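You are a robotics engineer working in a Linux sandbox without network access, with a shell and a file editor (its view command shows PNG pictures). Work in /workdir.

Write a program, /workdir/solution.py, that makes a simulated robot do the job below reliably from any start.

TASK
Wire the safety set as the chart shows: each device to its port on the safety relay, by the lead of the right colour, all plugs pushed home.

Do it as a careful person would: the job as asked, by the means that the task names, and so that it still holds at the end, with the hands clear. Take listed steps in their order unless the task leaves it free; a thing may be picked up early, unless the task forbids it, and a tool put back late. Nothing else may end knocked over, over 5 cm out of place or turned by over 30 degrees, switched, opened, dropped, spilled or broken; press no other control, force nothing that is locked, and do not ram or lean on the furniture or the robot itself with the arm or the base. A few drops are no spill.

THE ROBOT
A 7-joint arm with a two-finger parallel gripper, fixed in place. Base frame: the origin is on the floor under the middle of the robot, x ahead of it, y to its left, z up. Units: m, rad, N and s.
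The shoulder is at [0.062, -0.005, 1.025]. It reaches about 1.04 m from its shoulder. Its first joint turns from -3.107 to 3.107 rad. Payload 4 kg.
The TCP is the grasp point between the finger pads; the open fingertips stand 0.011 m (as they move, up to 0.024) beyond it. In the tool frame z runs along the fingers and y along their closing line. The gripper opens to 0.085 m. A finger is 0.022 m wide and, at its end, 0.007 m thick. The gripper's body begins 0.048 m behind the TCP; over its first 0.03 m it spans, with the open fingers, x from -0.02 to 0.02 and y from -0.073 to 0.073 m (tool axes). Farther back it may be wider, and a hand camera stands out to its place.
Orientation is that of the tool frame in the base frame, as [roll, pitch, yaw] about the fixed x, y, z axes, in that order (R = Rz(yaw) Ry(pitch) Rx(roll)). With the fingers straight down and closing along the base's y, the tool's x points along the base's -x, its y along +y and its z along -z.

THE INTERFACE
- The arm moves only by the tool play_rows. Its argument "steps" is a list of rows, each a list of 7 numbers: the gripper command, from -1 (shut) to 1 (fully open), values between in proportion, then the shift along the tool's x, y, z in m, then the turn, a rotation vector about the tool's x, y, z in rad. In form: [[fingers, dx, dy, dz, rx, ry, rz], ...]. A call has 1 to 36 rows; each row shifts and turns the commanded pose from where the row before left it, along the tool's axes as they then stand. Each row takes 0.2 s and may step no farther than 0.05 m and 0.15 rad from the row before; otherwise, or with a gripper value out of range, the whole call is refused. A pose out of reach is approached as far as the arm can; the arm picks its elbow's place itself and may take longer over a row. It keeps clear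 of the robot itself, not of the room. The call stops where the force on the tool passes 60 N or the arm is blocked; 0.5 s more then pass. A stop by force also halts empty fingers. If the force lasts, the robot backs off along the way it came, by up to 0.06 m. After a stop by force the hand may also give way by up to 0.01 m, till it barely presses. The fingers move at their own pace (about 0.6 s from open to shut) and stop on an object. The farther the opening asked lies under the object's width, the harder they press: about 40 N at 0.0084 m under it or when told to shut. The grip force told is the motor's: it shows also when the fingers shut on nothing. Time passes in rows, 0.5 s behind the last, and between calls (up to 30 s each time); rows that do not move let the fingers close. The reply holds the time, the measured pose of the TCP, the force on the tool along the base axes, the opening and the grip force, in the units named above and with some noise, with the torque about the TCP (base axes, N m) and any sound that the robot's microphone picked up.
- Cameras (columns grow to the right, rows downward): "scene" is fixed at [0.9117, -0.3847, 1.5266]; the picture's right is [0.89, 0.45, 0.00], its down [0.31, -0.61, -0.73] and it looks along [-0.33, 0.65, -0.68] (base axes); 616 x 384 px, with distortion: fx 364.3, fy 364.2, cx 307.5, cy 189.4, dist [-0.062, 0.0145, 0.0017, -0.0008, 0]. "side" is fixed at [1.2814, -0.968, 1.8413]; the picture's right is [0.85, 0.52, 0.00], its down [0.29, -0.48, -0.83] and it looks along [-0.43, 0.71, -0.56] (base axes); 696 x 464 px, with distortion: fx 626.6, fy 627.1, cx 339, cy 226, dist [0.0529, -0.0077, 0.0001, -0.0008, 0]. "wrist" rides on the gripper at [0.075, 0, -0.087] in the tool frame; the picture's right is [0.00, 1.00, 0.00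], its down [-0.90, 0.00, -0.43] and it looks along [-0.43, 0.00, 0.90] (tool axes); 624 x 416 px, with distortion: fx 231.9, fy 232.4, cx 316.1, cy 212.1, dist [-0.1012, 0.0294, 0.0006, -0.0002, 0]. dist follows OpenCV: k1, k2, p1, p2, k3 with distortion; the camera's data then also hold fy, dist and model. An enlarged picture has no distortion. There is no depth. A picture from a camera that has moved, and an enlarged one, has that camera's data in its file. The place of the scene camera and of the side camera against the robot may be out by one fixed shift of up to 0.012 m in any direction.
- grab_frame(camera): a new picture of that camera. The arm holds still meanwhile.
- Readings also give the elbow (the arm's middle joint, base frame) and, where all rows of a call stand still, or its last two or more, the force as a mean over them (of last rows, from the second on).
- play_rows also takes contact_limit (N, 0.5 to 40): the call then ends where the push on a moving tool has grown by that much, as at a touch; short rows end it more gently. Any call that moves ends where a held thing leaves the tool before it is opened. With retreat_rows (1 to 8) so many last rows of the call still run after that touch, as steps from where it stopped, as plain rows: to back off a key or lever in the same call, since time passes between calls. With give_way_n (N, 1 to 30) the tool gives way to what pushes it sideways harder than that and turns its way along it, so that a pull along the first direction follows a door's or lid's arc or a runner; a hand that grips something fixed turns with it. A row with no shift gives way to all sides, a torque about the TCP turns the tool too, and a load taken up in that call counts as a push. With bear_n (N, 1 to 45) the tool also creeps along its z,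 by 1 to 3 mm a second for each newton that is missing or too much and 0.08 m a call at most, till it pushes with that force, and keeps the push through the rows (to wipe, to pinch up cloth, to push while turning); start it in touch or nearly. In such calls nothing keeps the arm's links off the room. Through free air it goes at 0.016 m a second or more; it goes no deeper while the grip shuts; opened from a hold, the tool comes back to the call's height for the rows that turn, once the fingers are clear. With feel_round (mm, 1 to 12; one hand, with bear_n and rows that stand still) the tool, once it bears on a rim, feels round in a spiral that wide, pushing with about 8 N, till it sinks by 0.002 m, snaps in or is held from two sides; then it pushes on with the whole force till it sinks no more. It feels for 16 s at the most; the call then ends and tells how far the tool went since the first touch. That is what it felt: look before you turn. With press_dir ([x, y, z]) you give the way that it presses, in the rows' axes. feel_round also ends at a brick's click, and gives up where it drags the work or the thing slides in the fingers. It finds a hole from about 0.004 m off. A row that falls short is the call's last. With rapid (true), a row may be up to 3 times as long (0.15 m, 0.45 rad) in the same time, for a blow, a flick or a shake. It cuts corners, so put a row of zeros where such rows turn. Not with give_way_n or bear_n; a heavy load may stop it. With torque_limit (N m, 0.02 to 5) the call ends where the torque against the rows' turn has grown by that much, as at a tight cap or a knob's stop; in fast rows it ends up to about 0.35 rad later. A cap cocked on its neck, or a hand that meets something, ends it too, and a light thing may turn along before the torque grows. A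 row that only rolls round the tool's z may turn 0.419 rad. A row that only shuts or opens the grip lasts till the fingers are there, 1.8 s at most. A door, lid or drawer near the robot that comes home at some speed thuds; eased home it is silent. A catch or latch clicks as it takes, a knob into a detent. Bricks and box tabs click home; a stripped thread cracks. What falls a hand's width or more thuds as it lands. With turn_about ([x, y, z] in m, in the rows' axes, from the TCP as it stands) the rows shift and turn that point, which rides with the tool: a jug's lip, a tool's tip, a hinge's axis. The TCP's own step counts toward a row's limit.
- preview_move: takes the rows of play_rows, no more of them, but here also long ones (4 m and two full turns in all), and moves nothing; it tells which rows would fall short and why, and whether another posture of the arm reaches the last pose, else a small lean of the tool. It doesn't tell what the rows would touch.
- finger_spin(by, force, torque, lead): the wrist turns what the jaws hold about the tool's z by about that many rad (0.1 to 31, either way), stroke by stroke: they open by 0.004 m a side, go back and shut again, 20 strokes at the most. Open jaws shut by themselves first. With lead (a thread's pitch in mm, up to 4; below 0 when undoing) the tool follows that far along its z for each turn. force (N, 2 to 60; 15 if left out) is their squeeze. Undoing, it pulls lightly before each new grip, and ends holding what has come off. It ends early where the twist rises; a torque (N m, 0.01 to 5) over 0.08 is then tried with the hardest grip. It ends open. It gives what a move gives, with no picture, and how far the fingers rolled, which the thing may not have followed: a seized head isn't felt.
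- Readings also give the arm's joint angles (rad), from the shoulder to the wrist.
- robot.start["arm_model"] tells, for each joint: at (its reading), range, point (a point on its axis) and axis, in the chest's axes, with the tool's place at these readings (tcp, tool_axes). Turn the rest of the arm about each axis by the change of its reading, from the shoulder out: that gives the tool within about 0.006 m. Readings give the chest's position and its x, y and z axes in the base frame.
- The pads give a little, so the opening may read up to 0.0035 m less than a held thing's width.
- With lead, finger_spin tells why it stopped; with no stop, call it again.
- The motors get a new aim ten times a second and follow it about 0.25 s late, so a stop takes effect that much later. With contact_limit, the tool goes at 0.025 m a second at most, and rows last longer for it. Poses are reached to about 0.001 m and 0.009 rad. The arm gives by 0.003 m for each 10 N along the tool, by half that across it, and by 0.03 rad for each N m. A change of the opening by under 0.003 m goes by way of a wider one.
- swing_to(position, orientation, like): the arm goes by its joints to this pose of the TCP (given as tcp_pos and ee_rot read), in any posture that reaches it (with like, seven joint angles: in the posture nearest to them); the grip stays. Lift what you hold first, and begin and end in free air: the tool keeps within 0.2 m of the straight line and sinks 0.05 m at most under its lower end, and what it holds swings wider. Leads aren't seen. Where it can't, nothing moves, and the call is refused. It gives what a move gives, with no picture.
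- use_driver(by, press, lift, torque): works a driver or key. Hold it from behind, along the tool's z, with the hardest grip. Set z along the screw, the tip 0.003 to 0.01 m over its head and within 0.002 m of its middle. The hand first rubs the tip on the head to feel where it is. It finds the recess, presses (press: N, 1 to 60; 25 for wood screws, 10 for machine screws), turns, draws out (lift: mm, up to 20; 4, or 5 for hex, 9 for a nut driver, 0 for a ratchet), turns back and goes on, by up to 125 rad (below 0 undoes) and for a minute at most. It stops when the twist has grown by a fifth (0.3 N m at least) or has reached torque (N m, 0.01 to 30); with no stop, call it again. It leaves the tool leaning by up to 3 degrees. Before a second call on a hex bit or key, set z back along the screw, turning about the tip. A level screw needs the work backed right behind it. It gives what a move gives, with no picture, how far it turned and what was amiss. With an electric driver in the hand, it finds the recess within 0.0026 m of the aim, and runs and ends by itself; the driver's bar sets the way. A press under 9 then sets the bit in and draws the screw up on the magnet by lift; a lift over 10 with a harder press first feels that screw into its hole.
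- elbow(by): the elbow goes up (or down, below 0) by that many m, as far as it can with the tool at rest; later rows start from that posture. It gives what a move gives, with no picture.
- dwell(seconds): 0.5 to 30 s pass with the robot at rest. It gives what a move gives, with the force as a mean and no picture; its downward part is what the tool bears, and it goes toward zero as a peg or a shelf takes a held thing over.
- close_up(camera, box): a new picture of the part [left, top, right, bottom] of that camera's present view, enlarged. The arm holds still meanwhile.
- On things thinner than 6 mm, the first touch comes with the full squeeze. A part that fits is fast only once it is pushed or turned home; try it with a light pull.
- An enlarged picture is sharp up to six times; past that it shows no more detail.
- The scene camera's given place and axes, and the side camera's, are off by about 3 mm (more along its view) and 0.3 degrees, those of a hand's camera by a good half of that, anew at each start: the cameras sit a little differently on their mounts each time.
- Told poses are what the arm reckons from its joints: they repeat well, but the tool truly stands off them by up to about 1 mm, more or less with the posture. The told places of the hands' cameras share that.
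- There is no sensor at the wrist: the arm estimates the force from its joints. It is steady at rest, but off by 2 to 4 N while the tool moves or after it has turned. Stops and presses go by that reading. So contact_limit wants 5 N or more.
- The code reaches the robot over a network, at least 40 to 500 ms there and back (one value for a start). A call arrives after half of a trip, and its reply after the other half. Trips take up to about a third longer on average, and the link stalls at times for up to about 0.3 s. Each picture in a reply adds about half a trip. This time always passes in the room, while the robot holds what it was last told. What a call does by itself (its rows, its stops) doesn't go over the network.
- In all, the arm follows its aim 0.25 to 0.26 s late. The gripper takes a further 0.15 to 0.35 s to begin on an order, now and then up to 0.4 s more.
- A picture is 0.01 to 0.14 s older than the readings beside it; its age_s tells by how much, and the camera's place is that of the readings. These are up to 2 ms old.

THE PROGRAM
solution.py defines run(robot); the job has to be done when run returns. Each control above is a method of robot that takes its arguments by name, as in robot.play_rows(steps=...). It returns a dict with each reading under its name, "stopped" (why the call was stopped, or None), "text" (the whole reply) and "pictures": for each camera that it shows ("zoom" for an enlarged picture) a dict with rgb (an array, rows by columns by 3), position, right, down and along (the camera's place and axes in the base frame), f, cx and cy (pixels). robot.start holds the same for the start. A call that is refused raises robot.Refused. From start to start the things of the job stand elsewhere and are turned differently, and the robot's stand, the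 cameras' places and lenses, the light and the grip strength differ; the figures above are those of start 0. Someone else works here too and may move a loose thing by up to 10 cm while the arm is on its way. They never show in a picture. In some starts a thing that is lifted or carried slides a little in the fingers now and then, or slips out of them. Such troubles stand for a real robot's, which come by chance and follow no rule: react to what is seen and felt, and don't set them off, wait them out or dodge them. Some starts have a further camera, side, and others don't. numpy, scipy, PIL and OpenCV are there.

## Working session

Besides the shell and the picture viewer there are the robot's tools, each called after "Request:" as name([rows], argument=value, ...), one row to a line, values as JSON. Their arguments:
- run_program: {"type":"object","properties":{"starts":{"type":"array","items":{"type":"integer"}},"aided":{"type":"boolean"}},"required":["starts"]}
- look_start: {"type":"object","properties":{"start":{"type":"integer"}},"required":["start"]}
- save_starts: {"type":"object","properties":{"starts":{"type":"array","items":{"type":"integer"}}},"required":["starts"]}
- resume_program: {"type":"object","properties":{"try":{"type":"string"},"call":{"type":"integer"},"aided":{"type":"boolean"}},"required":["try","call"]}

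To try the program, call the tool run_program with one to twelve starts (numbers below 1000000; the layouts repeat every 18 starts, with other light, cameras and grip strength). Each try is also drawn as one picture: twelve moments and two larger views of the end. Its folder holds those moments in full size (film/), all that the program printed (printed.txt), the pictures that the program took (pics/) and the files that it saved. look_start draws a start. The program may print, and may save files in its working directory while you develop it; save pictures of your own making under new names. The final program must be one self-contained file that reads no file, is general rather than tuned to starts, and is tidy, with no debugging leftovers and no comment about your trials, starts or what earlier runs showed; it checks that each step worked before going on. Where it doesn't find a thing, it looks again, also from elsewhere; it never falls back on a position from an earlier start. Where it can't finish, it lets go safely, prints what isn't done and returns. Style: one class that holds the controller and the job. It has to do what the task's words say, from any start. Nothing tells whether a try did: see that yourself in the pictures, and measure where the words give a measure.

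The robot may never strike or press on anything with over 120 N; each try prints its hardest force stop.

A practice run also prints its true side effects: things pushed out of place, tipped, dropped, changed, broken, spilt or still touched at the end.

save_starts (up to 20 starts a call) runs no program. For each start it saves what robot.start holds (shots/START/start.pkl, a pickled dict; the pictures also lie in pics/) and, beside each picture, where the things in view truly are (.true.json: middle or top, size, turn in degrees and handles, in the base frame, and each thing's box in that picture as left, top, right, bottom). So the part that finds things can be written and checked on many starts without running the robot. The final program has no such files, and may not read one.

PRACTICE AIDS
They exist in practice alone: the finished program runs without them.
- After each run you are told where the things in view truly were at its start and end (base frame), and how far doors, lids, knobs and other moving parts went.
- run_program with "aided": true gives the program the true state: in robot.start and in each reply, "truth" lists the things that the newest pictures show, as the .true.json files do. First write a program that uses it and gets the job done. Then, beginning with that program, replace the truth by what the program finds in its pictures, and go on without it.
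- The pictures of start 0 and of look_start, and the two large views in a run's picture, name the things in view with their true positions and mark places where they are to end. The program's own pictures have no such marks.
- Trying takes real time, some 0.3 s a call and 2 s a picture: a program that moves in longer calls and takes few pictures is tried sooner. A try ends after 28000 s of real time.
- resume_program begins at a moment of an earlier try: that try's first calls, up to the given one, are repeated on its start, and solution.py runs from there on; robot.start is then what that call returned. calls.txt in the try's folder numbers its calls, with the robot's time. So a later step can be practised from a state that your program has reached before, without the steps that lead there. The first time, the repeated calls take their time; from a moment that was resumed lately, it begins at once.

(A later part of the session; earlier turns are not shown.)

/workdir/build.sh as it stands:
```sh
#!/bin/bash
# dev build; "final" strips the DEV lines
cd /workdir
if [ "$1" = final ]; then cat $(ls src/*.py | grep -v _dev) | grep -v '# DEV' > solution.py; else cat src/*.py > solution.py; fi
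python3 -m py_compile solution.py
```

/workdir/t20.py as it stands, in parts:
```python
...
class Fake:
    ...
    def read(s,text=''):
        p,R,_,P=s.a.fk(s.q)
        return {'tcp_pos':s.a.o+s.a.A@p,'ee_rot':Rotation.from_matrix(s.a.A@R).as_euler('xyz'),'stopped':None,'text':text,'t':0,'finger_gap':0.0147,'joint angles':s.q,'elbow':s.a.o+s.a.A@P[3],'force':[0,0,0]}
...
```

```bash
cd /workdir; cat src/40_leads.py
```

```text
# ---------------------------------------------------------------- maps of the bench, a cell to the millimetre

def cells(points):
    return (np.asarray(points)[..., :2] - BENCH[::2]) * 1000


def blank_map():
    return np.zeros(np.round(cells(BENCH[1::2])).astype(int), np.uint8)


def bench_points(height):
    return grid([*BENCH[::2], height], [0.001, 0, 0], [0, 0.001, 0], *blank_map().shape)


def map_at(bench_map, points):
    """The map's values at points; those off the bench get the value at its edge."""
    index = np.clip(np.round(cells(points)).astype(int), 0, np.subtract(bench_map.shape, 1))
    return bench_map[index[..., 0], index[..., 1]]


def fill(bench_map, points, value=1):
    """Marks the area that the points span."""
    cv2.fillConvexPoly(bench_map, cv2.convexHull(np.round(cells(points)[:, ::-1]).astype(np.int32)), value)


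def around(place, yaw, along, across):
    """The points (x, y) at every pair of distances along and across a direction from a place."""
    along, across = (values.ravel() for values in np.meshgrid(along, across))
    cos, sin = np.cos(yaw)[..., None], np.sin(yaw)[..., None]
    return np.asarray(place)[..., None, :2] + np.stack([along * cos - across * sin, along * sin + across * cos], -1)


def lead_maps(view, solids):
    """Where on the bench the view shows each colour, leaving out what the solids cover."""
    picture = cv2.GaussianBlur(sample(view, bench_points(0.006)), (0, 0), 0.8)
    hidden, eye = blank_map(), view["eye"]
    for corners in solids:
        fill(hidden, eye + (corners - eye) * ((eye[2] - 0.006) / np.maximum(eye[2] - corners[:, 2:], 0.02)))
    hidden = cv2.dilate(hidden, disc(5))
    hidden[[*range(6), *range(-6, 0)]] = hidden[:, [*range(6), *range(-6, 0)]] = 1
    maps = {}
    for colour in HUES:
        strength = tint(picture, colour)
        shown = colour_mask(picture, colour, 0.16) & (strength > 0.42 * cv2.dilate(strength, disc(4))) & (1 - hidden)
        _, labels, stats, _ = cv2.connectedComponentsWithStats(shown)
        maps[colour] = ((stats[labels, cv2.CC_STAT_AREA] > 60) & (labels > 0)).astype(np.uint8)
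    return maps


# ---------------------------------------------------------------- plugs and cables

def find_plugs(lead_map):
    """Poses (x, y, z, yaw, pitch) of the plugs in a map: a thick body with a boot behind and bare metal ahead."""
    zones = ((1.0, np.linspace(-0.0115, 0.0115, 7), np.linspace(-0.006, 0.006, 5)),
             (0.5, np.linspace(-0.028, -0.016, 5), [-0.001, 0.001]),
             (-1.0, [0.0175, 0.0195, 0.022], np.linspace(-0.006, 0.006, 5)),
             (-0.3, [-0.022, -0.019], [-0.009, 0.009]),
             (-0.5, np.linspace(-0.012, 0.012, 5), [-0.011, -0.010, 0.010, 0.011]))
    soft = cv2.GaussianBlur(lead_map.astype(np.float32), (0, 0), 1.0)
    labels, count = ndimage.label(cv2.distanceTransform(lead_map, cv2.DIST_L2, 5) > 5.2)
    found = []
    for middle in ndimage.center_of_mass(labels > 0, labels, range(1, count + 1)):
        x, y, yaw = *(np.divide(middle, 1000) + BENCH[::2]), 0.0
        for shift, turns in ((0.002, np.arange(-np.pi, np.pi, 0.2)), (0.0005, np.linspace(-0.15, 0.15, 11))):
            tries = np.stack(np.meshgrid(x + shift * np.arange(-3, 4), y + shift * np.arange(-3, 4), yaw + turns), -1).reshape(-1, 3)
            scores = sum(weight * map_at(soft, around(tries, tries[:, 2], along, across)).mean(1) for weight, along, across in zones)
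            x, y, yaw = tries[np.argmax(scores)]
        found.append((scores.max(), np.array([x, y, PLUG_Z, yaw, 0.0])))
    plugs = []
    for score, plug in sorted(found, key=lambda option: -option[0]):
        apart = [np.abs((plug - better)[:3] @ turn_z(better[3])) for better in plugs]
        if score > 0.95 and all(along > 0.032 or across > 0.011 for along, across, _ in apart):
            plugs.append(plug)
    return plugs[:2]


def find_cable(lead_map):
    """Poses (x, y, z, yaw, pitch) along the single, fairly straight stretches of cable in a map."""
    depth = cv2.distanceTransform(lead_map, cv2.DIST_L2, 5)
    marked = np.argwhere(lead_map)
    stretches = []
    for cell in np.argwhere((depth >= cv2.dilate(depth, disc(1))) & (depth > 1.3) & (depth < 4.5)):
        if all(np.linalg.norm(cells(stretch) - cell) > 7 for stretch in stretches):
            near = marked[np.linalg.norm(marked - cell, axis=1) < 14]
            spreads, directions = np.linalg.eigh(np.cov(near.T))
            if spreads[0] < 7 and spreads[1] > 45:
                stretches.append(np.array([*(near.mean(0) / 1000 + BENCH[::2]), CABLE_RADIUS, np.arctan2(*directions[::-1, 1]), 0.0]))
    return stretches


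def follow_cable(lead_map, place, yaw):
    """The trail of a cable from the boot of a plug that faces yaw: steps of (length to the plug, place, yaw towards it)."""
    soft = cv2.GaussianBlur(lead_map.astype(np.float32), (0, 0), 2.0)
    turns, trail = np.linspace(-0.7, 0.7, 15), []
    for length in np.arange(-BOOT_END, LEAD_LENGTH + BOOT_END, 0.005):
        trail.append((length, place, yaw))
        scores = map_at(soft, around(place, yaw + turns, [-0.005, -0.008, -0.012], [0.0])).mean(1) - 0.15 * np.abs(turns)
        if scores.max() < 0.12:
            break
        yaw += turns[scores.argmax()]
        place = place - 0.005 * heading(yaw)[:2]
    return trail


def to_other_plug(trail):
    return [(LEAD_LENGTH - length, place, yaw + np.pi) for length, place, yaw in trail]


def loose_trail(lead_map, plugs):
    """The trails of a loose lead to both its plugs, followed from those that are seen."""
    trail = [step for plug in plugs for step in follow_cable(lead_map, plug[:2] + BOOT_END * heading(plug[3])[:2], plug[3])]
    return trail + to_other_plug(trail)


def tethered_trail(lead_map, y):
    """The trail of a lead to its free plug, followed from the socket at y; empty if it runs over the bench's edge."""
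    points = np.argwhere(lead_map) / 1000 + BENCH[::2]
    trail = follow_cable(lead_map, points[np.linalg.norm(points - [BOOT_END - NUT_END, y], axis=1).argmin()], 0.0)
    return to_other_plug(trail) if trail[-1][1][0] > BENCH[0] + 0.018 else []


def plug_edges(pose, eye):
    """Lines on a plug that show as edges from the eye: seven round its coloured part, then two across the metal."""
    axis = heading(*pose[3:])
    sight = eye - pose[:3]
    near = sight - (sight @ axis) * axis
    near /= np.linalg.norm(near)
    rim = 135 if (sight + BODY_END * axis) @ axis < 0 else 45
    tip = 0 if (sight - PIN_END * axis) @ axis < 0 else 180
    body, nut, pin = PLUG_RADIUS, NUT_RADIUS - 0.0001, PIN_RADIUS
    right = [((0.011, body, 87), (-0.011, body, 87)), ((-BODY_END, body, 90), (-BODY_END, body, rim)),
             ((-0.018, BOOT_RADII[0], 88), (-0.023, BOOT_RADII[1], 88))]
    ends = (right + [np.multiply(line[::-1], [1, 1, -1]) for line in right]
            + [((at, radius, turn - 55), (at, radius, turn + 55)) for at, radius, turn in ((BODY_END, body, 0), (NUT_END, nut, 0), (PIN_END, pin, tip))])
    along, radius, angle = np.array([np.linspace(*line, 9) for line in ends]).transpose(2, 0, 1)[..., None]
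    return pose[:3] + along * axis + radius * (np.cos(np.radians(angle)) * near + np.sin(np.radians(angle)) * np.cross(axis, near))


def fit_plug(view, colour, guess, spread, held=False):
    """The plug pose near the guess whose edges match the picture, and the share of them that do."""
    scale = view["f"] / ((guess[:3] - view["eye"]) @ view["axes"][2])
    coloured, bright = (cv2.GaussianBlur(image, (0, 0), max(0.7, 0.00015 * scale)) for image in (tint(view["rgb"], colour), view["rgb"].max(2)))
    pose = np.array(guess, float)
    for reach in (0.004, 0.0025, 0.0015, 0.0008):
        # Fingers hide the sides of a held plug; its faint tip is only sought once the rest is placed.
        lines = [1, 2, 4, 5, 6, 7] + [0, 3] * (not held) + [8] * (reach < 0.002)
        pixels = project(view, plug_edges(pose, view["eye"])[lines])
        normals = np.gradient(pixels, axis=1)[..., ::-1] * [1, -1]
        normals /= np.linalg.norm(normals, axis=-1, keepdims=True)
        offsets = np.linspace(-reach, reach, 81)
        places = (pixels[..., None, :] + normals[..., None, :] * offsets[:, None] * scale).astype(np.float32)
        slopes = [np.gradient(cv2.remap(coloured if line < 7 else bright, at, None, cv2.INTER_LINEAR, borderMode=cv2.BORDER_REPLICATE), axis=1)
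                  for line, at in zip(lines, np.nan_to_num(places))]
        strength = np.array([-slope if line < 7 else np.abs(slope) for line, slope in zip(lines, slopes)])
        strength = ndimage.gaussian_filter1d(strength, 1.0, axis=1) * np.exp(-0.5 * (offsets / reach) ** 2)
        found = pixels + normals * offsets[strength.argmax(2)][..., None] * scale
        clear = strength.max(2) / (offsets[1] - offsets[0]) > 15

        def misses(p):
            gaps = np.sum((project(view, plug_edges(p, view["eye"])[lines]) - found) * normals, -1)
            return np.nan_to_num(gaps / scale / 0.0003) * clear

        pose = least_squares(lambda p: np.append(np.arcsinh(misses(p)), 2 * np.arcsinh((p - guess) / spread / 2)), pose, x_scale=spread).x
    global DBG; DBG = found, clear, misses(pose)  # DEV
    return pose, np.mean(clear & (np.abs(misses(pose)) < 1.5))


# ---------------------------------------------------------------- room for the hand

def height_map(solids, margin):
    """How high things stand on each cell of the bench, with a margin round them; the bench's rim counts as a wall."""
    heights = blank_map().astype(np.float32)
    for corners in sorted(solids, key=lambda corners: corners[:, 2].max()):
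        fill(heights, corners, corners[:, 2].max() + margin)
    heights[-1] = heights[:, -1] = 1.0
    return cv2.dilate(heights, disc(1000 * margin))


def hand_points(opening):
    """Points all through the hand, in the tool frame."""
    parts = []
    for x0, x1, half, widens, z0, z1 in HAND_BOXES:
        half += widens * opening / 2
        spans = [np.linspace(low, high, int((high - low) / 0.012) + 2) for low, high in ((x0, x1), (-half, half), (z0, z1))]
        parts.append(np.stack(np.meshgrid(*spans), -1).reshape(-1, 3))
    return np.concatenate(parts)


def clutter_map(lead_maps):
    """Where anything of the leads lies, the bare metal of their plugs included."""
    clutter = blank_map()
    for lead_map in lead_maps:
        clutter |= lead_map
        for plug in find_plugs(lead_map):
            fill(clutter, around(plug, plug[3], [0, NUT_END], [-NUT_RADIUS, NUT_RADIUS]))
            fill(clutter, around(plug, plug[3], [0, PIN_END], [-PIN_RADIUS, PIN_RADIUS]))
    return clutter


def bare_width(own, others, part):
    """How wide the bench is bare across a plug or a stretch of cable, where the fingers would stand."""
    across = np.arange(0.0, 0.04, 0.001)
    along = np.linspace(-1, 1, 14) * (PAD_HALF_WIDTH + 0.002)
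    own, others = (sum(map_at(clutter, around(part, part[3], along, side * across)).reshape(len(across), -1).sum(1) for side in (-1, 1))
                   for clutter in (own, others))
    return 2 * np.append(across[others + own * (across > part[2] + 0.005) > 1], across[-1])[0]


def middle_of(lead_map):
    return np.argwhere(lead_map).mean(0) / 1000 + BENCH[::2]


def moved(lead_map, shift):
    return ndimage.shift(lead_map, 1000 * shift, order=0) if np.any(shift) else lead_map


def shift_between(before, after):
    """The small shift (x, y) that best lays one map over another."""
    overlap = cv2.matchTemplate(np.pad(after, 35), before, cv2.TM_CCORR)
    return (np.array(np.unravel_index(overlap.argmax(), overlap.shape)) - 35) / 1000


def nearness_map(lead_maps):
    """For each cell of the bench, 1 on any of the leads, falling to 0 at 5 cm from them."""
    bare = 1 - np.maximum.reduce([blank_map(), *lead_maps])
    return np.clip(1 - cv2.distanceTransform(bare, cv2.DIST_L2, 5) / 50, 0, 1)


# ---------------------------------------------------------------- grips and their costs

def curl_at(part, middle):
    """To which side of a part its lead curls back by itself, from -1 (right) to 1 (left), by where the lead's middle is."""
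    return np.clip((middle - part[:2]) @ heading(part[3] + np.pi / 2)[:2] / 0.025, -1, 1)


def plug_grips(plugs, own, others):
    """Grips on the plugs, with their costs: best upright and roomy."""
    for plug in plugs:
        width, curl = bare_width(own, others, plug), curl_at(plug, middle_of(own))
        opening = min(PLUG_OPENING, width - 2 * FINGER_THICKNESS - 0.002)
        for tilt, roll in product(PLUG_TILTS, (0.0, 0.12, -0.12)):
            if opening > LEAST_PLUG_OPENING and tilt + abs(roll) < 0.45:
                yield 0.8 * tilt + 1.5 * abs(roll) - 5 * min(width, 0.06), Grip(plug, opening, tilt, roll, 0.0, curl, 0.0)


def shallow_grips(plugs):
    """Grips on plugs that lie among cables, with the fingertips passing over those."""
    for plug, tilt in product(plugs, PLUG_TILTS[:2]):
        yield 0.6 + tilt, Grip(plug, SOCKET_OPENING + 0.002, tilt, 0.0, 0.0, 0.0, 2 * CABLE_RADIUS + 0.0005)


def cable_grips(trail, own, others, widest, tilts):
    """Grips on the cable, with their costs: best upright, roomy and just behind a plug that the trail leads to."""
    middle = middle_of(own)
    for stretch in find_cable(own):
        width = bare_width(own, others, stretch)
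        steps = [(length, yaw) for length, place, yaw in trail if np.linalg.norm(place - stretch[:2]) < 0.005]
        length, yaw = min(steps, default=(LEAD_LENGTH / 2, 0.0))
        tail = np.copysign(length, np.cos(yaw - stretch[3]))
        cost = 0.25 + 2 * abs(length - 0.06) - 5 * min(width, 0.06)
        openings = {min(most, width - 2 * FINGER_THICKNESS - 0.004) for most in (widest, CABLE_OPENING)}
        for opening, turn, skew, tilt in product(openings, (0.0, np.pi), (0.0, 0.35, -0.35), tilts):
            if opening > 0.014 + 0.01 * abs(skew) and length > 0.04:
                part = stretch + [0, 0, 0, turn + skew, 0]
                grip = Grip(part, opening, tilt, 0.0, tail * np.cos(turn), curl_at(part, middle), 0.0)
                yield cost + 0.6 * abs(tilt) + abs(skew) + 10 * (widest - opening) + (not 0 < grip.tail < LONGEST_TAIL), grip
```

```bash
cd /workdir; cat src/20_rack.py src/30_chart.py src/62_find.py; cat L
```

```text
# ---------------------------------------------------------------- the rack

def relay_outline(view, top_z):
    """Middle, length and long direction of the relay's yellow top, were it at height top_z."""
    step = 0.002
    points = grid([-1.1, -1.1, top_z], [step, 0, 0], [0, step, 0], 1100, 1100)
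    mask = cv2.morphologyEx(colour_mask(sample(view, points), "yellow", 0.5), cv2.MORPH_CLOSE, disc(3))
    count, labels = cv2.connectedComponents(cv2.morphologyEx(mask, cv2.MORPH_OPEN, disc(13)))
    best = None
    for label in range(1, count):
        blob = cv2.dilate((labels == label).astype(np.uint8), disc(6)) & mask
        middle, sides, angle = cv2.minAreaRect(np.argwhere(blob).astype(np.float32))
        length, width = max(sides) * step, min(sides) * step
        if 0.14 < length < 0.30 and 0.35 < width / length < 0.8 and (best is None or blob.sum() > best[0]):
            along = np.radians(angle) + (np.pi / 2 if sides[1] > sides[0] else 0)
            best = (blob.sum(), np.array([-1.1 + middle[0] * step, -1.1 + middle[1] * step, top_z]), length, along)
    return best and best[1:]


def find_socket(view, y, reach=0.012):
    """Pixel place of the empty socket (dark hole, bright rim) near y on the rack's face, or None."""
    step, half = 0.00025, 30
    count = int(reach / step) + half
    points = grid([0, y + count * step, SOCKET_Z + count * step], [0, 0, -step], [0, -step, 0], 2 * count + 1, 2 * count + 1)
    patch = sample(view, points)
    radius = np.hypot(*np.mgrid[-half:half + 1, -half:half + 1]) * step
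    hole, rim = radius < 0.0040, np.abs(radius - 0.0050) < 0.0004
    face = (radius > 0.0060) & (radius < 0.0075)
    lightness = np.log(cv2.GaussianBlur(patch.mean(2), (0, 0), 1.0) + 0.03)

    def mean(image, zone):
        return cv2.filter2D(image, -1, (zone / zone.sum()).astype(np.float32))[half:-half, half:-half]

    def spread(zone):
        return np.sqrt(np.maximum(mean(lightness ** 2, zone) - mean(lightness, zone) ** 2, 0))

    score = mean(lightness, rim) + 0.5 * mean(lightness, face) - 1.5 * mean(lightness, hole)
    score -= 2 * spread(face) + spread(hole)
    i, j = np.unravel_index(np.argmax(score), score.shape)
    if score[i, j] < 0.15 or min(i, j) == 0 or max(i, j) == len(score) - 1:
        return None
    return project(view, points[i + half, j + half])


def fit_rack(sightings, height_known):
    """The rack's shift and turn, and the hand camera's shift on its mount, that best explain sightings of the sockets.

    A sighting is (view, socket's y, pixel). Without a known height the camera is taken to sit right.
    """
    def misses(p):
        return np.array([np.cross(turn_z(p[3]) @ [0, y, SOCKET_Z] + p[:3] - view["eye"] - view["tool_axes"] @ p[4:], rays(view, pixel))
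                         for view, y, pixel in sightings])

    held_still = np.array([0, 0, 100, 0, 0.1, 0.1, 0.1] if height_known else [0, 0, 0, 0, 100, 100, 100])
    p = least_squares(lambda p: np.append(misses(p), held_still * p), np.zeros(7), loss="soft_l1", f_scale=0.001, x_scale=0.001).x
    return p[:3], p[3], p[4:], np.linalg.norm(misses(p), axis=1)


# ---------------------------------------------------------------- the chart

def on_chart(pose, across, up):
    """Points of the chart, across from its middle and up from its foot; pose is its foot's x, y and yaw."""
    x, y, yaw = (np.asarray(value)[..., None] for value in pose)
    back = up * np.cos(CHART_LEAN)
    return np.stack(np.broadcast_arrays(x + back * np.cos(yaw) + across * np.sin(yaw),
                                        y + back * np.sin(yaw) - across * np.cos(yaw), up * np.sin(CHART_LEAN)), -1)


def chart_corners(pose):
    """Corners of the board and of the ground that it and its prop stand on."""
    across = CHART_WIDTH / 2 * np.array([-1, 1, -1, 1, -1, 1])
    corners = on_chart(pose, across, CHART_HEIGHT * np.array([0, 0, 1, 1, 1.33, 1.33]))
    corners[4:, 2] = 0
    return corners


def chart_patch(view, pose, left, right, low, high, step=0.0005):
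    across, up = np.meshgrid(np.arange(left, right, step), np.arange(high, low, -step))
    return sample(view, on_chart(pose, across.ravel(), up.ravel()).reshape(*up.shape, 3))


def find_chart(view, near=None):
    """The chart's pose and how well its number squares and bars fit the picture."""
    yellow = colour_mask(view["rgb"], "yellow").astype(np.float32)
    coloured = np.maximum.reduce([colour_mask(view["rgb"], colour) for colour in HUES]).astype(np.float32)
    squares = [(u, v + dv) for v in CHART_ROWS for u in (0.133, 0.172) for dv in (-0.011, 0.0, 0.011)]
    bars = [(u, v - 0.008) for v in CHART_ROWS for u in np.linspace(*CHART_BAR, 6)]
    plain = [(u, v + dv) for v in CHART_ROWS for u, dv in ((0.186, 0), (0.119, 0.008), (-0.03, 0.008), (-0.05, -0.008), (0.15, 0.0222))]

    def fit(poses, images):
        means = [sample(view, on_chart(poses.T, *np.transpose(points)), image).mean(1)
                 for points, image in zip((squares, bars, plain), images)]
        return (means[0] + means[1]) / 2 - means[2]

    if near is None:
        poses = np.mgrid[0.10:0.34:0.01, -0.36:0.30:0.008, -0.6:0.61:0.06].reshape(3, -1).T
        images = [cv2.GaussianBlur(image, (0, 0), 2.0) for image in (yellow, coloured, coloured)]
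        near = poses[np.argmax(np.concatenate([fit(part, images) for part in np.array_split(poses, 4)]))]
    images = [cv2.GaussianBlur(image, (0, 0), view["f"] / 200) for image in (yellow, coloured, coloured)]
    best = minimize(lambda pose: -fit(pose[None], images)[0], near, method="Nelder-Mead",
                    options={"initial_simplex": near + np.vstack([np.zeros(3), np.diag([0.006, 0.006, 0.04])])})
    return best.x, -best.fun


def likeness(print_patch, label_patch, scales):
    """How well the lettering of a label on the rack shows up, at one of the scales, in a patch of the chart."""
    target, label = print_patch.max(2), cv2.GaussianBlur(label_patch.max(2), (0, 0), 1.0)
    ink = np.argwhere(label < (np.percentile(label, 3) + np.percentile(label, 90)) / 2)
    (top, left), (bottom, right) = np.maximum(np.percentile(ink, [0.5, 99.5], axis=0).astype(int) + [[-4], [5]], 0)
    templates = [cv2.resize(label[top:bottom, left:right], None, fx=scale, fy=scale) for scale in scales]
    return max([cv2.matchTemplate(target, template, cv2.TM_CCOEFF_NORMED).max() for template in templates
                if np.all(np.less(template.shape, target.shape))], default=0.0)


def pair_off(scores):
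    """For each row, the column that it goes with; None where the pairing is in doubt."""
    rows, columns = linear_sum_assignment(-np.array(scores))
    self_log(np.round(np.array(scores, float), 2).tolist())  # DEV
    return columns if np.sum(np.argmax(scores, 1) == columns) >= len(rows) - 1 else None


def read_chart(view, pose, face_views):
    """(colour, port's y, device's y) for each row of the chart, matched with the rack's own labels; or None."""
    def rack_patch(y, corner, down, height, half_width, step=0.0002):
        nearest = face_views[min(face_views, key=lambda at: abs(at - y))]
        return sample(nearest, grid(np.add(corner, [0, y + half_width, 0]), np.multiply(down, step), [0, -step, 0],
                                    int(height / step), int(2 * half_width / step)))

    labels = [rack_patch(y, [0, 0, 0.0168], [0, 0, -1], 0.0096, 0.025) for y in DEVICE_Y]
    digits = [rack_patch(y, [0.031, 0, 0.06], [-1, 0, 0], 0.028, 0.012) for y in PORT_Y]
    names = [chart_patch(view, pose, *CHART_NAME, v - 0.022, v + 0.022) for v in CHART_ROWS]
    numbers = [chart_patch(view, pose, *CHART_NUMBER, v - 0.022, v + 0.022) for v in CHART_ROWS]
    bars = [chart_patch(view, pose, *CHART_BAR, v - 0.011, v - 0.005) for v in CHART_ROWS]
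    colours = pair_off([[colour_mask(bar, colour).mean() for colour in HUES] for bar in bars])
    ports = pair_off([[likeness(number, digit, np.geomspace(0.45, 0.8, 12)) for digit in digits] for number in numbers])
    devices = pair_off([[likeness(name, label, np.geomspace(0.8, 1.5, 40)) for label in labels] for name in names])
    global DBG; DBG = labels, digits, names, numbers  # DEV
    if colours is None or ports is None or devices is None:
        return None
    return [(list(HUES)[c], PORT_Y[p], DEVICE_Y[d]) for c, p, d in zip(colours, ports, devices)]


    # ------------------------------------------------------------ finding the rack

    def find_rack(self):
        """Puts the working frame on the rack."""
        top = USUAL_BENCH_HEIGHT + RACK_TOP
        shoulder = self.shoulder()
        seen = [relay_outline(self.view(p, name), top) for name, p in self.start["pictures"].items()]
        bearings = [self.bearing(outline[0]) for outline in seen if outline] + [0.0, 0.8, -0.8]
        position, axes = self.tool()
        self.play([(position + max(0.0, top + 0.28 - position[2]) * UP, axes)])
        self.flip_wrist(bearings[0])
        for bearing in bearings:
            self.go(self.pose(shoulder * [1, 1, 0] + 0.40 * heading(bearing) + (top + 0.28) * UP, bearing))
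            outline = relay_outline(self.look(), top)
            if outline and self.frame_from_relay(outline) and self.frame_from_sockets([(0.0, 0.0, 0.42)], False):
                return
            self.slide([0, 0, top + 0.28 - self.origin[2] - self.tool()[0][2]])
            self.shift_frame(-self.origin @ self.axes, -np.arctan2(self.axes[1, 0], self.axes[0, 0]))
        raise RuntimeError("the safety relay was not found")

    def frame_from_relay(self, outline):
        """Looks down on the relay, whose known length tells its height."""
        middle, _, along = outline
        facing = along + np.pi / 2 if abs(wrap(along + np.pi / 2 - self.bearing(middle))) < np.pi / 2 else along - np.pi / 2
        self.go(self.pose(middle + 0.02 * heading(facing) + 0.26 * UP, facing))
        view = self.look()
        outline = relay_outline(view, middle[2])
        if not outline:
            return False
        middle, length, along = outline
        middle = view["eye"] + (middle - view["eye"]) * RELAY_LENGTH / length
        facing += wrap(2 * (along + np.pi / 2 - facing)) / 2
        self.shift_frame(middle - RELAY_DEPTH / 2 * heading(facing) - RACK_TOP * UP, facing)
        return True

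    def frame_from_sockets(self, outlooks, height_known):
        """Refines the frame on the sockets as seen from each (y, yaw, tilt), and keeps the pictures."""
        views = [(y, self.look_at_face(y, yaw, tilt)) for y, yaw, tilt in outlooks]
        sightings = [(view, at, find_socket(view, at, 0.014)) for y, view in views for at in PORT_Y + DEVICE_Y if abs(at - y) < 0.1]
        sightings = [sighting for sighting in sightings if sighting[2] is not None]
        if len(sightings) < 2 * len(outlooks) + 1:
            return False
        shift, turn, mount_shift, misses = fit_rack(sightings, height_known)
        self.log('rack', len(sightings), np.round(shift * 1000, 1), round(turn, 4), 'mount', np.round(mount_shift * 1000, 1), np.round(misses * 1000, 1))  # DEV
        if np.median(misses) > 0.0015:
            return False
        self.shift_frame(shift, turn)
        self.mount_error += mount_shift
        self.face_views = {y: dict(view, eye=(view["eye"] + view["tool_axes"] @ mount_shift - shift) @ turn_z(turn), axes=view["axes"] @ turn_z(turn))
                           for (y, view), (_, _, tilt) in zip(views, outlooks) if tilt}
        return True

    def look_at_face(self, y, yaw=0.0, tilt=0.42):
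        """A picture of the sockets round y."""
        self.go(self.pose([-0.03, y, 0.14] if tilt else [-0.05, y, 0.11], yaw, tilt), still=2)
        return self.look_closely([[0, y + dy, SOCKET_Z + dz] for dy in (-0.115, 0.115) for dz in (-0.03, 0.03)])

    def feel_bench(self):
        """Touches a bare spot of the bench, and puts the frame at its height."""
        self.look_over([-0.12, 0.0])
        nearness = nearness_map(self.in_sight.values())
        spots = [self.pose([x, y, FINGERTIP], 0.0) for x in np.arange(-0.06, -0.2, -0.02) for y in np.arange(-0.14, 0.15, 0.02)]
        spot = min(filter(self.reaches, spots), key=lambda spot: max(map_at(nearness, spot), 0.2))
        self.opening = 0.0
        self.travel(spot + [0, 0, 0.014, 0, 0, 0])
        if self.slide([0, 0, -0.028], step=0.0015, contact_limit=6):
            raise RuntimeError("the bench was not felt")
        self.log('touch', self.tool()[0][2] - FINGERTIP)  # DEV
        self.shift_frame((self.tool()[0][2] - FINGERTIP) * UP)
        self.slide([0, 0, 0.11 - FINGERTIP])

    def calibrate(self):
        """Settles the frame and the hand camera's place by touch and by views from several sides."""
        self.feel_bench()
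        self.opening = FULL_OPENING
        outlooks = ((0.0, 0.0, 0.0), (0.03, -1.1, 0.0), (0.16, 0.0, 0.42), (0.0, 0.0, 0.42), (-0.20, 0.0, 0.42), (-0.03, 1.1, 0.0))
        if not any(self.frame_from_sockets(outlooks, True) for _ in range(2)):
            raise RuntimeError("the sockets were not found")

    def find_wiring(self):
        """Reads the chart: for each colour, the y of its port and of its device."""
        for y, z in ((0.0, 0.36), (-0.15, 0.38), (0.15, 0.38)):
            self.travel(self.pose([0.05, y, z], 0.0, 0.65))
            pose, fit = find_chart(self.look())
            if fit > 0.5:
                view = self.look_closely(on_chart(pose, np.array([-0.22, 0.2] * 2), np.repeat([0.0, 0.24], 2)))
                self.chart = find_chart(view, pose)[0]
                wires = read_chart(view, self.chart, self.face_views)
                self.log('chart', pose, fit, self.chart, wires)  # DEV
                if wires:
                    return {colour: (port, device) for colour, port, device in wires}
        raise RuntimeError("the chart could not be read")

#!/bin/bash
python3 lg.py "$@" | sed -E 's/ elbow ([0-9.-]*) ([0-9.-]*)//g; s/ !![0-9]+ +stopped in row [0-9]*: the force on the tool changed by as much as was asked; the commanded po?/ TOUCH/g; s/ o28//g; s/ t0\.0//g; s/np.int64//g; s/(~[0-9.]+ ){3,}(~[0-9.]+ ~[0-9.]+)/~~ \2/g; s/ insp#[0-9]+ [a-z]+ [0-9.-]+ out1\.[0-9] fit(0\.[89][0-9]*|1.0)//g' | cut -c1-${W:-300}
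```

```bash
cd /workdir; cat > chk.py <<'EOF'
# undefined / unused names in solution.py
import ast, builtins, re, sys, symtable
src = open('solution.py').read()
tree = ast.parse(src)
top = symtable.symtable(src, 's', 'exec')
glob = {s.get_name() for s in top.get_symbols() if s.is_assigned() or s.is_imported() or s.is_namespace()}
used = set()
def walk(t):
    for s in t.get_symbols():
        if s.is_referenced() and (s.is_global() or t is top):
            used.add(s.get_name())
            if s.get_name() not in glob and not hasattr(builtins, s.get_name()): print('undefined', s.get_name(), 'in', t.get_name())
        if t.get_type() == 'function' and s.is_local() and not s.is_referenced() and s.get_name() not in ('_', 'self', '.0'):
            def inner(t): return any(s.get_name() in [x.get_name() for x in c.get_symbols() if x.is_free()] or inner(c) for c in t.get_children())
            if not inner(t): print('unused local', s.get_name(), 'in', t.get_name())
    for c in t.get_children(): walk(c)
walk(top)
print('unused globals', glob - used - {'run'})
cls = [n for n in tree.body if isinstance(n, ast.ClassDef)][0]
methods = {n.name for n in cls.body if isinstance(n, ast.FunctionDef)}
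attrs = [(n.attr, type(n.ctx).__name__) for n in ast.walk(cls) if isinstance(n, ast.Attribute) and isinstance(n.value, ast.Name) and n.value.id == 'self']
stored = {a for a, c in attrs if c == 'Store'}; loaded = {a for a, c in attrs if c == 'Load'}
print('undefined attrs', loaded - stored - methods)
print('unused', (stored | methods) - loaded - {'__init__', 'run'})
print('long lines', [(i + 1, len(l)) for i, l in enumerate(src.split('\n')) if len(l) > int(sys.argv[1] if len(sys.argv) > 1 else 160)])
EOF
./build.sh final; python3 chk.py; ./build.sh; grep -n "sight_socket\|reel_in" t*.py | head
```

```text
unused local y0 in box_corners
unused local y1 in box_corners
unused local top in box_corners
unused local p in misses
unused local poses in fit
unused local target in likeness
unused local top in likeness
unused local left in likeness
unused local bottom in likeness
unused local right in likeness
unused local view in read_chart
unused local pose in read_chart
unused local rack_patch in read_chart
unused local labels in read_chart
unused local digits in read_chart
unused local bar in read_chart
unused local number in read_chart
unused local name in read_chart
unused local lead_map in loose_trail
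unused local coloured in fit_plug
unused local bright in fit_plug
unused local seen in sliding_lead
unused local drop in lay_out
unused local first in connect_second
unused local y in connect_second
unused local turn in connect_second
unused globals set()
undefined attrs set()
unused set()
long lines []
t23.py:1:# replays sight_socket on 'held' views:  t23.py "(run,start)" k...
t23.py:18:    plug,sock=w.sight_socket(c,y)
```

Request:
run_program(starts=[26,18,33,19,29,27,30,21], aided=true)

```text
start 26: the program ran to its end; ended at 2162 s after 1013 calls; force stops 0; side effects: none; picture: runs/025_start26/film.png
truly, at the start (base frame, m): yellow lead middle [0.801, 0.065, 0.743]; yellow plug middle [0.795, 0.178, 0.748], turned -12.0 degrees; yellow plug middle [0.85, 0.167, 0.748], turned -12.0 degrees; blue lead middle [0.199, 0.694, 0.743]; blue plug middle [0.265, 0.786, 0.748], turned -50.0 degrees; blue plug middle [0.301, 0.743, 0.748], turned -50.0 degrees; red lead middle [0.363, 0.568, 0.747]; red plug middle [0.399, 0.605, 0.748], turned -8.0 degrees; red plug middle [0.454, 0.597, 0.748], turned -8.0 degrees; orange lead middle [0.398, 0.266, 0.743]; orange plug middle [0.258, 0.403, 0.748], turned -139.0 degrees; orange plug middle [0.54, 0.131, 0.748], turned 51.0 degrees; green lead middle [0.805, -0.013, 0.745]; green plug middle [0.875, 0.076, 0.748], turned -53.0 degrees; green plug middle [0.91, 0.032, 0.748], turned -52.0 degrees
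truly, at the end (base frame, m): yellow lead middle [0.345, 0.351, 0.789]; yellow plug middle [0.412, 0.339, 0.778], turned -44.0 degrees; yellow plug middle [0.288, 0.464, 0.778], turned -43.0 degrees; blue lead middle [0.329, 0.283, 0.762]; blue plug middle [0.338, 0.416, 0.778], turned -45.0 degrees; blue plug middle [0.464, 0.29, 0.777], turned -45.0 degrees; red lead middle [0.401, 0.212, 0.759]; red plug middle [0.387, 0.366, 0.778], turned -45.0 degrees; red plug middle [0.511, 0.176, 0.748], turned 2.0 degrees; orange lead middle [0.442, 0.182, 0.759]; orange plug middle [0.587, 0.167, 0.778], turned 135.0 degrees; orange plug middle [0.438, 0.315, 0.778], turned 136.0 degrees; green lead middle [0.572, 0.16, 0.79]; green plug middle [0.635, 0.119, 0.778], turned -46.0 degrees; green plug middle [0.489, 0.264, 0.779], turned -45.0 degrees; wiring chart middle [0.698, 0.471, 0.873], turned -52.0 degrees
Not wired: red

start 18: the program ran to its end; ended at 962 s after 517 calls; force stops 0; side effects: none; picture: runs/025_start18/film.png
truly, at the start (base frame, m): yellow lead middle [0.587, 0.078, 0.743]; yellow plug middle [0.689, 0.126, 0.748], turned -79.0 degrees; yellow plug middle [0.7, 0.072, 0.748], turned -79.0 degrees; blue lead middle [0.224, 0.701, 0.743]; blue plug middle [0.29, 0.793, 0.748], turned -50.0 degrees; blue plug middle [0.326, 0.75, 0.748], turned -50.0 degrees; red lead middle [0.379, 0.609, 0.744]; red plug middle [0.45, 0.668, 0.748], turned -39.0 degrees; red plug middle [0.493, 0.632, 0.748], turned -39.0 degrees; orange lead middle [0.4, 0.344, 0.743]; orange plug middle [0.245, 0.464, 0.748], turned -133.0 degrees; orange plug middle [0.556, 0.226, 0.748], turned 58.0 degrees; green lead middle [0.851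, -0.004, 0.743]; green plug middle [0.858, 0.109, 0.748], turned -18.0 degrees; green plug middle [0.91, 0.092, 0.748], turned -18.0 degrees
truly, at the end (base frame, m): yellow lead middle [0.317, 0.367, 0.762]; yellow plug middle [0.324, 0.501, 0.778], turned -45.0 degrees; yellow plug middle [0.448, 0.376, 0.778], turned -45.0 degrees; blue lead middle [0.38, 0.312, 0.76]; blue plug middle [0.499, 0.325, 0.778], turned 135.0 degrees; blue plug middle [0.373, 0.451, 0.778], turned -46.0 degrees; red lead middle [0.429, 0.272, 0.759]; red plug middle [0.423, 0.402, 0.778], turned -45.0 degrees; red plug middle [0.574, 0.25, 0.778], turned -45.0 degrees; orange lead middle [0.484, 0.212, 0.756]; orange plug middle [0.622, 0.202, 0.778], turned 134.0 degrees; orange plug middle [0.474, 0.351, 0.778], turned 135.0 degrees; green lead middle [0.553, 0.173, 0.798]; green plug middle [0.67, 0.154, 0.778], turned 136.0 degrees; green plug middle [0.525, 0.3, 0.778], turned -45.0 degrees; wiring chart middle [0.789, 0.442, 0.873], turned -36.0 degrees
All leads are wired and pushed home.

start 33: the program ran to its end; ended at 1531 s after 980 calls; force stops 0; side effects: ss yellow lead a on the floor; ss yellow lead b on the floor; picture: runs/025_start33/film.png
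truly, at the start (base frame, m): yellow lead middle [0.769, 0.214, 0.745]; yellow plug middle [0.755, 0.321, 0.748], turned -47.0 degrees; yellow plug middle [0.793, 0.281, 0.748], turned -47.0 degrees; blue lead middle [0.146, 0.703, 0.743]; blue plug middle [0.251, 0.746, 0.748], turned -82.0 degrees; blue plug middle [0.259, 0.691, 0.748], turned -82.0 degrees; red lead middle [0.279, 0.628, 0.743]; red plug middle [0.352, 0.713, 0.748], turned -55.0 degrees; red plug middle [0.384, 0.668, 0.748], turned -55.0 degrees; orange lead middle [0.467, 0.245, 0.743]; orange plug middle [0.313, 0.366, 0.748], turned -133.0 degrees; orange plug middle [0.623, 0.127, 0.748], turned 58.0 degrees; green lead middle [0.735, -0.039, 0.743]; green plug middle [0.821, 0.035, 0.748], turned -64.0 degrees; green plug middle [0.846, -0.015, 0.748], turned -64.0 degrees
truly, at the end (base frame, m): yellow lead middle [2.642, -1.333, 0.004]; yellow plug middle [2.775, -1.254, 0.008], turned -114.0 degrees; yellow plug middle [2.562, -1.468, 0.008], turned 109.0 degrees; blue lead middle [0.368, 0.316, 0.759]; blue plug middle [0.373, 0.451, 0.778], turned -45.0 degrees; blue plug middle [0.499, 0.325, 0.778], turned -45.0 degrees; red lead middle [0.445, 0.256, 0.759]; red plug middle [0.423, 0.402, 0.778], turned -45.0 degrees; red plug middle [0.574, 0.25, 0.778], turned -45.0 degrees; orange lead middle [0.477, 0.223, 0.756]; orange plug middle [0.622, 0.202, 0.778], turned 133.0 degrees; orange plug middle [0.474, 0.351, 0.778], turned 135.0 degrees; green lead middle [0.53, 0.162, 0.759]; green plug middle [0.525, 0.3, 0.778], turned -45.0 degrees; green plug middle [0.67, 0.154, 0.778], turned -45.0 degrees; wiring chart middle [0.734, 0.594, 0.873], turned -39.0 degrees
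Not wired: yellow

start 19: the program ran to its end; ended at 1181 s after 647 calls; force stops 0; side effects: none; picture: runs/025_start19/film.png
truly, at the start (base frame, m): yellow lead middle [0.418, -0.279, 0.743]; yellow plug middle [0.531, -0.274, 0.748], turned -102.0 degrees; yellow plug middle [0.519, -0.328, 0.748], turned -102.0 degrees; blue lead middle [0.38, 0.488, 0.743]; blue plug middle [0.493, 0.484, 0.748], turned -106.0 degrees; blue plug middle [0.478, 0.431, 0.748], turned -106.0 degrees; red lead middle [0.531, 0.398, 0.743]; red plug middle [0.644, 0.425, 0.748], turned -103.0 degrees; red plug middle [0.631, 0.371, 0.748], turned -103.0 degrees; orange lead middle [0.388, 0.097, 0.743]; orange plug middle [0.397, 0.293, 0.748], turned 172.0 degrees; orange plug middle [0.382, -0.098, 0.748], turned 3.0 degrees; green lead middle [0.445, -0.492, 0.743]; green plug middle [0.535, -0.423, 0.748], turned -67.0 degrees; green plug middle [0.557, -0.474, 0.748], turned -67.0 degrees; wiring chart middle [0.777, -0.079, 0.873], turned -94.0 degrees
truly, at the end (base frame, m): yellow lead middle [0.384, 0.185, 0.759]; yellow plug middle [0.483, 0.275, 0.778], turned -90.0 degrees; yellow plug middle [0.483, 0.099, 0.778], turned -90.0 degrees; blue lead middle [0.384, 0.116, 0.759]; blue plug middle [0.483, 0.205, 0.778], turned -90.0 degrees; blue plug middle [0.483, 0.027, 0.778], turned -90.0 degrees; red lead middle [0.466, 0.007, 0.778]; red plug middle [0.483, -0.079, 0.778], turned -89.0 degrees; red plug middle [0.483, 0.134, 0.778], turned -89.0 degrees; orange lead middle [0.39, -0.043, 0.756]; orange plug middle [0.483, -0.147, 0.778], turned 87.0 degrees; orange plug middle [0.483, 0.062, 0.778], turned 92.0 degrees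; green lead middle [0.389, -0.114, 0.76]; green plug middle [0.483, -0.009, 0.779], turned -89.0 degrees; green plug middle [0.483, -0.215, 0.778], turned -90.0 degrees; wiring chart middle [0.777, -0.079, 0.873], turned -94.0 degrees
All leads are wired and pushed home.

start 29: the program ran to its end; ended at 888 s after 446 calls; force stops 0; side effects: none; picture: runs/025_start29/film.png
truly, at the start (base frame, m): yellow lead middle [0.551, -0.478, 0.743]; yellow plug middle [0.666, -0.469, 0.748], turned -105.0 degrees; yellow plug middle [0.652, -0.522, 0.748], turned -105.0 degrees; blue lead middle [0.452, 0.354, 0.743]; blue plug middle [0.564, 0.339, 0.748], turned -111.0 degrees; blue plug middle [0.544, 0.288, 0.748], turned -111.0 degrees; red lead middle [0.581, 0.152, 0.743]; red plug middle [0.66, 0.227, 0.748], turned -55.0 degrees; red plug middle [0.692, 0.182, 0.748], turned -55.0 degrees; orange lead middle [0.377, -0.098, 0.743]; orange plug middle [0.39, 0.098, 0.748], turned 171.0 degrees; orange plug middle [0.367, -0.293, 0.748], turned 2.0 degrees; green lead middle [0.349, -0.611, 0.743]; green plug middle [0.454, -0.57, 0.748], turned -83.0 degrees; green plug middle [0.461, -0.625, 0.748], turned -83.0 degrees
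truly, at the end (base frame, m): yellow lead middle [0.384, -0.016, 0.759]; yellow plug middle [0.483, 0.075, 0.778], turned -90.0 degrees; yellow plug middle [0.483, -0.101, 0.777], turned -90.0 degrees; blue lead middle [0.384, -0.086, 0.759]; blue plug middle [0.483, 0.005, 0.778], turned -90.0 degrees; blue plug middle [0.483, -0.173, 0.778], turned -90.0 degrees; red lead middle [0.392, -0.174, 0.758]; red plug middle [0.483, -0.065, 0.778], turned -90.0 degrees; red plug middle [0.483, -0.279, 0.778], turned -90.0 degrees; orange lead middle [0.393, -0.243, 0.756]; orange plug middle [0.483, -0.137, 0.778], turned -87.0 degrees; orange plug middle [0.483, -0.347, 0.778], turned 91.0 degrees; green lead middle [0.389, -0.311, 0.759]; green plug middle [0.483, -0.209, 0.778], turned -89.0 degrees; green plug middle [0.483, -0.415, 0.778], turned -90.0 degrees; wiring chart middle [0.792, -0.159, 0.873], turned -107.0 degrees
All leads are wired and pushed home.

start 27: the program ran to its end; ended at 824 s after 422 calls; force stops 0; side effects: none; picture: runs/025_start27/film.png
truly, at the start (base frame, m): yellow lead middle [0.588, -0.383, 0.743]; yellow plug middle [0.703, -0.387, 0.748], turned -111.0 degrees; yellow plug middle [0.684, -0.438, 0.748], turned -111.0 degrees; blue lead middle [0.442, 0.413, 0.743]; blue plug middle [0.551, 0.442, 0.748], turned -84.0 degrees; blue plug middle [0.552, 0.389, 0.748], turned -92.0 degrees; red lead middle [0.482, 0.314, 0.743]; red plug middle [0.596, 0.304, 0.748], turned -105.0 degrees; red plug middle [0.576, 0.253, 0.748], turned -111.0 degrees; orange lead middle [0.372, -0.006, 0.743]; orange plug middle [0.377, 0.19, 0.748], turned 174.0 degrees; orange plug middle [0.37, -0.202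, 0.748], turned 4.0 degrees; green lead middle [0.366, -0.496, 0.743]; green plug middle [0.478, -0.482, 0.748], turned -97.0 degrees; green plug middle [0.471, -0.537, 0.748], turned -97.0 degrees; wiring chart middle [0.736, 0.029, 0.873], turned -93.0 degrees
truly, at the end (base frame, m): yellow lead middle [0.384, 0.084, 0.76]; yellow plug middle [0.483, 0.175, 0.778], turned -90.0 degrees; yellow plug middle [0.483, -0.001, 0.778], turned -90.0 degrees; blue lead middle [0.384, 0.015, 0.759]; blue plug middle [0.483, 0.105, 0.778], turned -90.0 degrees; blue plug middle [0.483, -0.073, 0.778], turned -90.0 degrees; red lead middle [0.392, -0.071, 0.757]; red plug middle [0.483, 0.035, 0.778], turned -90.0 degrees; red plug middle [0.483, -0.179, 0.778], turned -90.0 degrees; orange lead middle [0.393, -0.143, 0.756]; orange plug middle [0.483, -0.037, 0.778], turned -89.0 degrees; orange plug middle [0.483, -0.247, 0.778], turned 93.0 degrees; green lead middle [0.389, -0.211, 0.759]; green plug middle [0.483, -0.109, 0.778], turned -90.0 degrees; green plug middle [0.483, -0.315, 0.778], turned -90.0 degrees; wiring chart middle [0.736, 0.029, 0.873], turned -93.0 degrees
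All leads are wired and pushed home.

start 30: the program ran to its end; ended at 869 s after 415 calls; force stops 0; side effects: none; picture: runs/025_start30/film.png
truly, at the start (base frame, m): yellow lead middle [0.624, 0.196, 0.743]; yellow plug middle [0.699, 0.281, 0.748], turned -56.0 degrees; yellow plug middle [0.73, 0.235, 0.748], turned -56.0 degrees; blue lead middle [-0.006, 0.674, 0.743]; blue plug middle [0.036, 0.779, 0.748], turned -36.0 degrees; blue plug middle [0.081, 0.747, 0.748], turned -36.0 degrees; red lead middle [0.192, 0.714, 0.743]; red plug middle [0.225, 0.823, 0.748], turned -31.0 degrees; red plug middle [0.272, 0.794, 0.748], turned -31.0 degrees; orange lead middle [0.3, 0.425, 0.743]; orange plug middle [0.193, 0.589, 0.748], turned -152.0 degrees; orange plug middle [0.41, 0.263, 0.748], turned 39.0 degrees; green lead middle [0.723, 0.093, 0.743]; green plug middle [0.772, 0.196, 0.748], turned -40.0 degrees; green plug middle [0.815, 0.161, 0.748], turned -40.0 degrees
truly, at the end (base frame, m): yellow lead middle [0.211, 0.474, 0.76]; yellow plug middle [0.218, 0.607, 0.778], turned -45.0 degrees; yellow plug middle [0.342, 0.482, 0.778], turned -45.0 degrees; blue lead middle [0.262, 0.423, 0.758]; blue plug middle [0.267, 0.557, 0.778], turned -45.0 degrees; blue plug middle [0.393, 0.431, 0.778], turned -45.0 degrees; red lead middle [0.329, 0.367, 0.757]; red plug middle [0.317, 0.508, 0.778], turned -45.0 degrees; red plug middle [0.468, 0.356, 0.778], turned -45.0 degrees; orange lead middle [0.379, 0.318, 0.756]; orange plug middle [0.368, 0.457, 0.778], turned -44.0 degrees; orange plug middle [0.516, 0.308, 0.778], turned 135.0 degrees; green lead middle [0.426, 0.266, 0.759]; green plug middle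 [0.419, 0.406, 0.778], turned -45.0 degrees; green plug middle [0.564, 0.26, 0.778], turned -45.0 degrees; wiring chart middle [0.715, 0.562, 0.873], turned -28.0 degrees
All leads are wired and pushed home.

start 21: the program ran to its end; ended at 943 s after 452 calls; force stops 0; side effects: none; picture: runs/025_start21/film.png
truly, at the start (base frame, m): yellow lead middle [0.613, 0.039, 0.743]; yellow plug middle [0.667, 0.138, 0.748], turned -43.0 degrees; yellow plug middle [0.708, 0.1, 0.748], turned -43.0 degrees; blue lead middle [0.11, 0.664, 0.743]; blue plug middle [0.137, 0.773, 0.748], turned -28.0 degrees; blue plug middle [0.186, 0.747, 0.748], turned -28.0 degrees; red lead middle [0.288, 0.655, 0.743]; red plug middle [0.328, 0.761, 0.748], turned -35.0 degrees; red plug middle [0.373, 0.729, 0.748], turned -35.0 degrees; orange lead middle [0.444, 0.32, 0.743]; orange plug middle [0.302, 0.455, 0.748], turned -139.0 degrees; orange plug middle [0.587, 0.186, 0.748], turned 52.0 degrees; green lead middle [0.889, 0.049, 0.743]; green plug middle [0.885, 0.162, 0.748], turned -12.0 degrees; green plug middle [0.939, 0.151, 0.748], turned -12.0 degrees
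truly, at the end (base frame, m): yellow lead middle [0.282, 0.403, 0.76]; yellow plug middle [0.288, 0.536, 0.778], turned -45.0 degrees; yellow plug middle [0.413, 0.412, 0.778], turned -45.0 degrees; blue lead middle [0.332, 0.353, 0.758]; blue plug middle [0.338, 0.487, 0.778], turned -45.0 degrees; blue plug middle [0.464, 0.361, 0.778], turned -45.0 degrees; red lead middle [0.399, 0.297, 0.758]; red plug middle [0.387, 0.437, 0.778], turned -45.0 degrees; red plug middle [0.539, 0.286, 0.778], turned -45.0 degrees; orange lead middle [0.449, 0.247, 0.756]; orange plug middle [0.587, 0.238, 0.778], turned 130.0 degrees; orange plug middle [0.438, 0.386, 0.778], turned 135.0 degrees; green lead middle [0.499, 0.199, 0.765]; green plug middle [0.635, 0.189, 0.778], turned 135.0 degrees; green plug middle [0.489, 0.335, 0.778], turned 135.0 degrees; wiring chart middle [0.715, 0.536, 0.873], turned -36.0 degrees
All leads are wired and pushed home.
```

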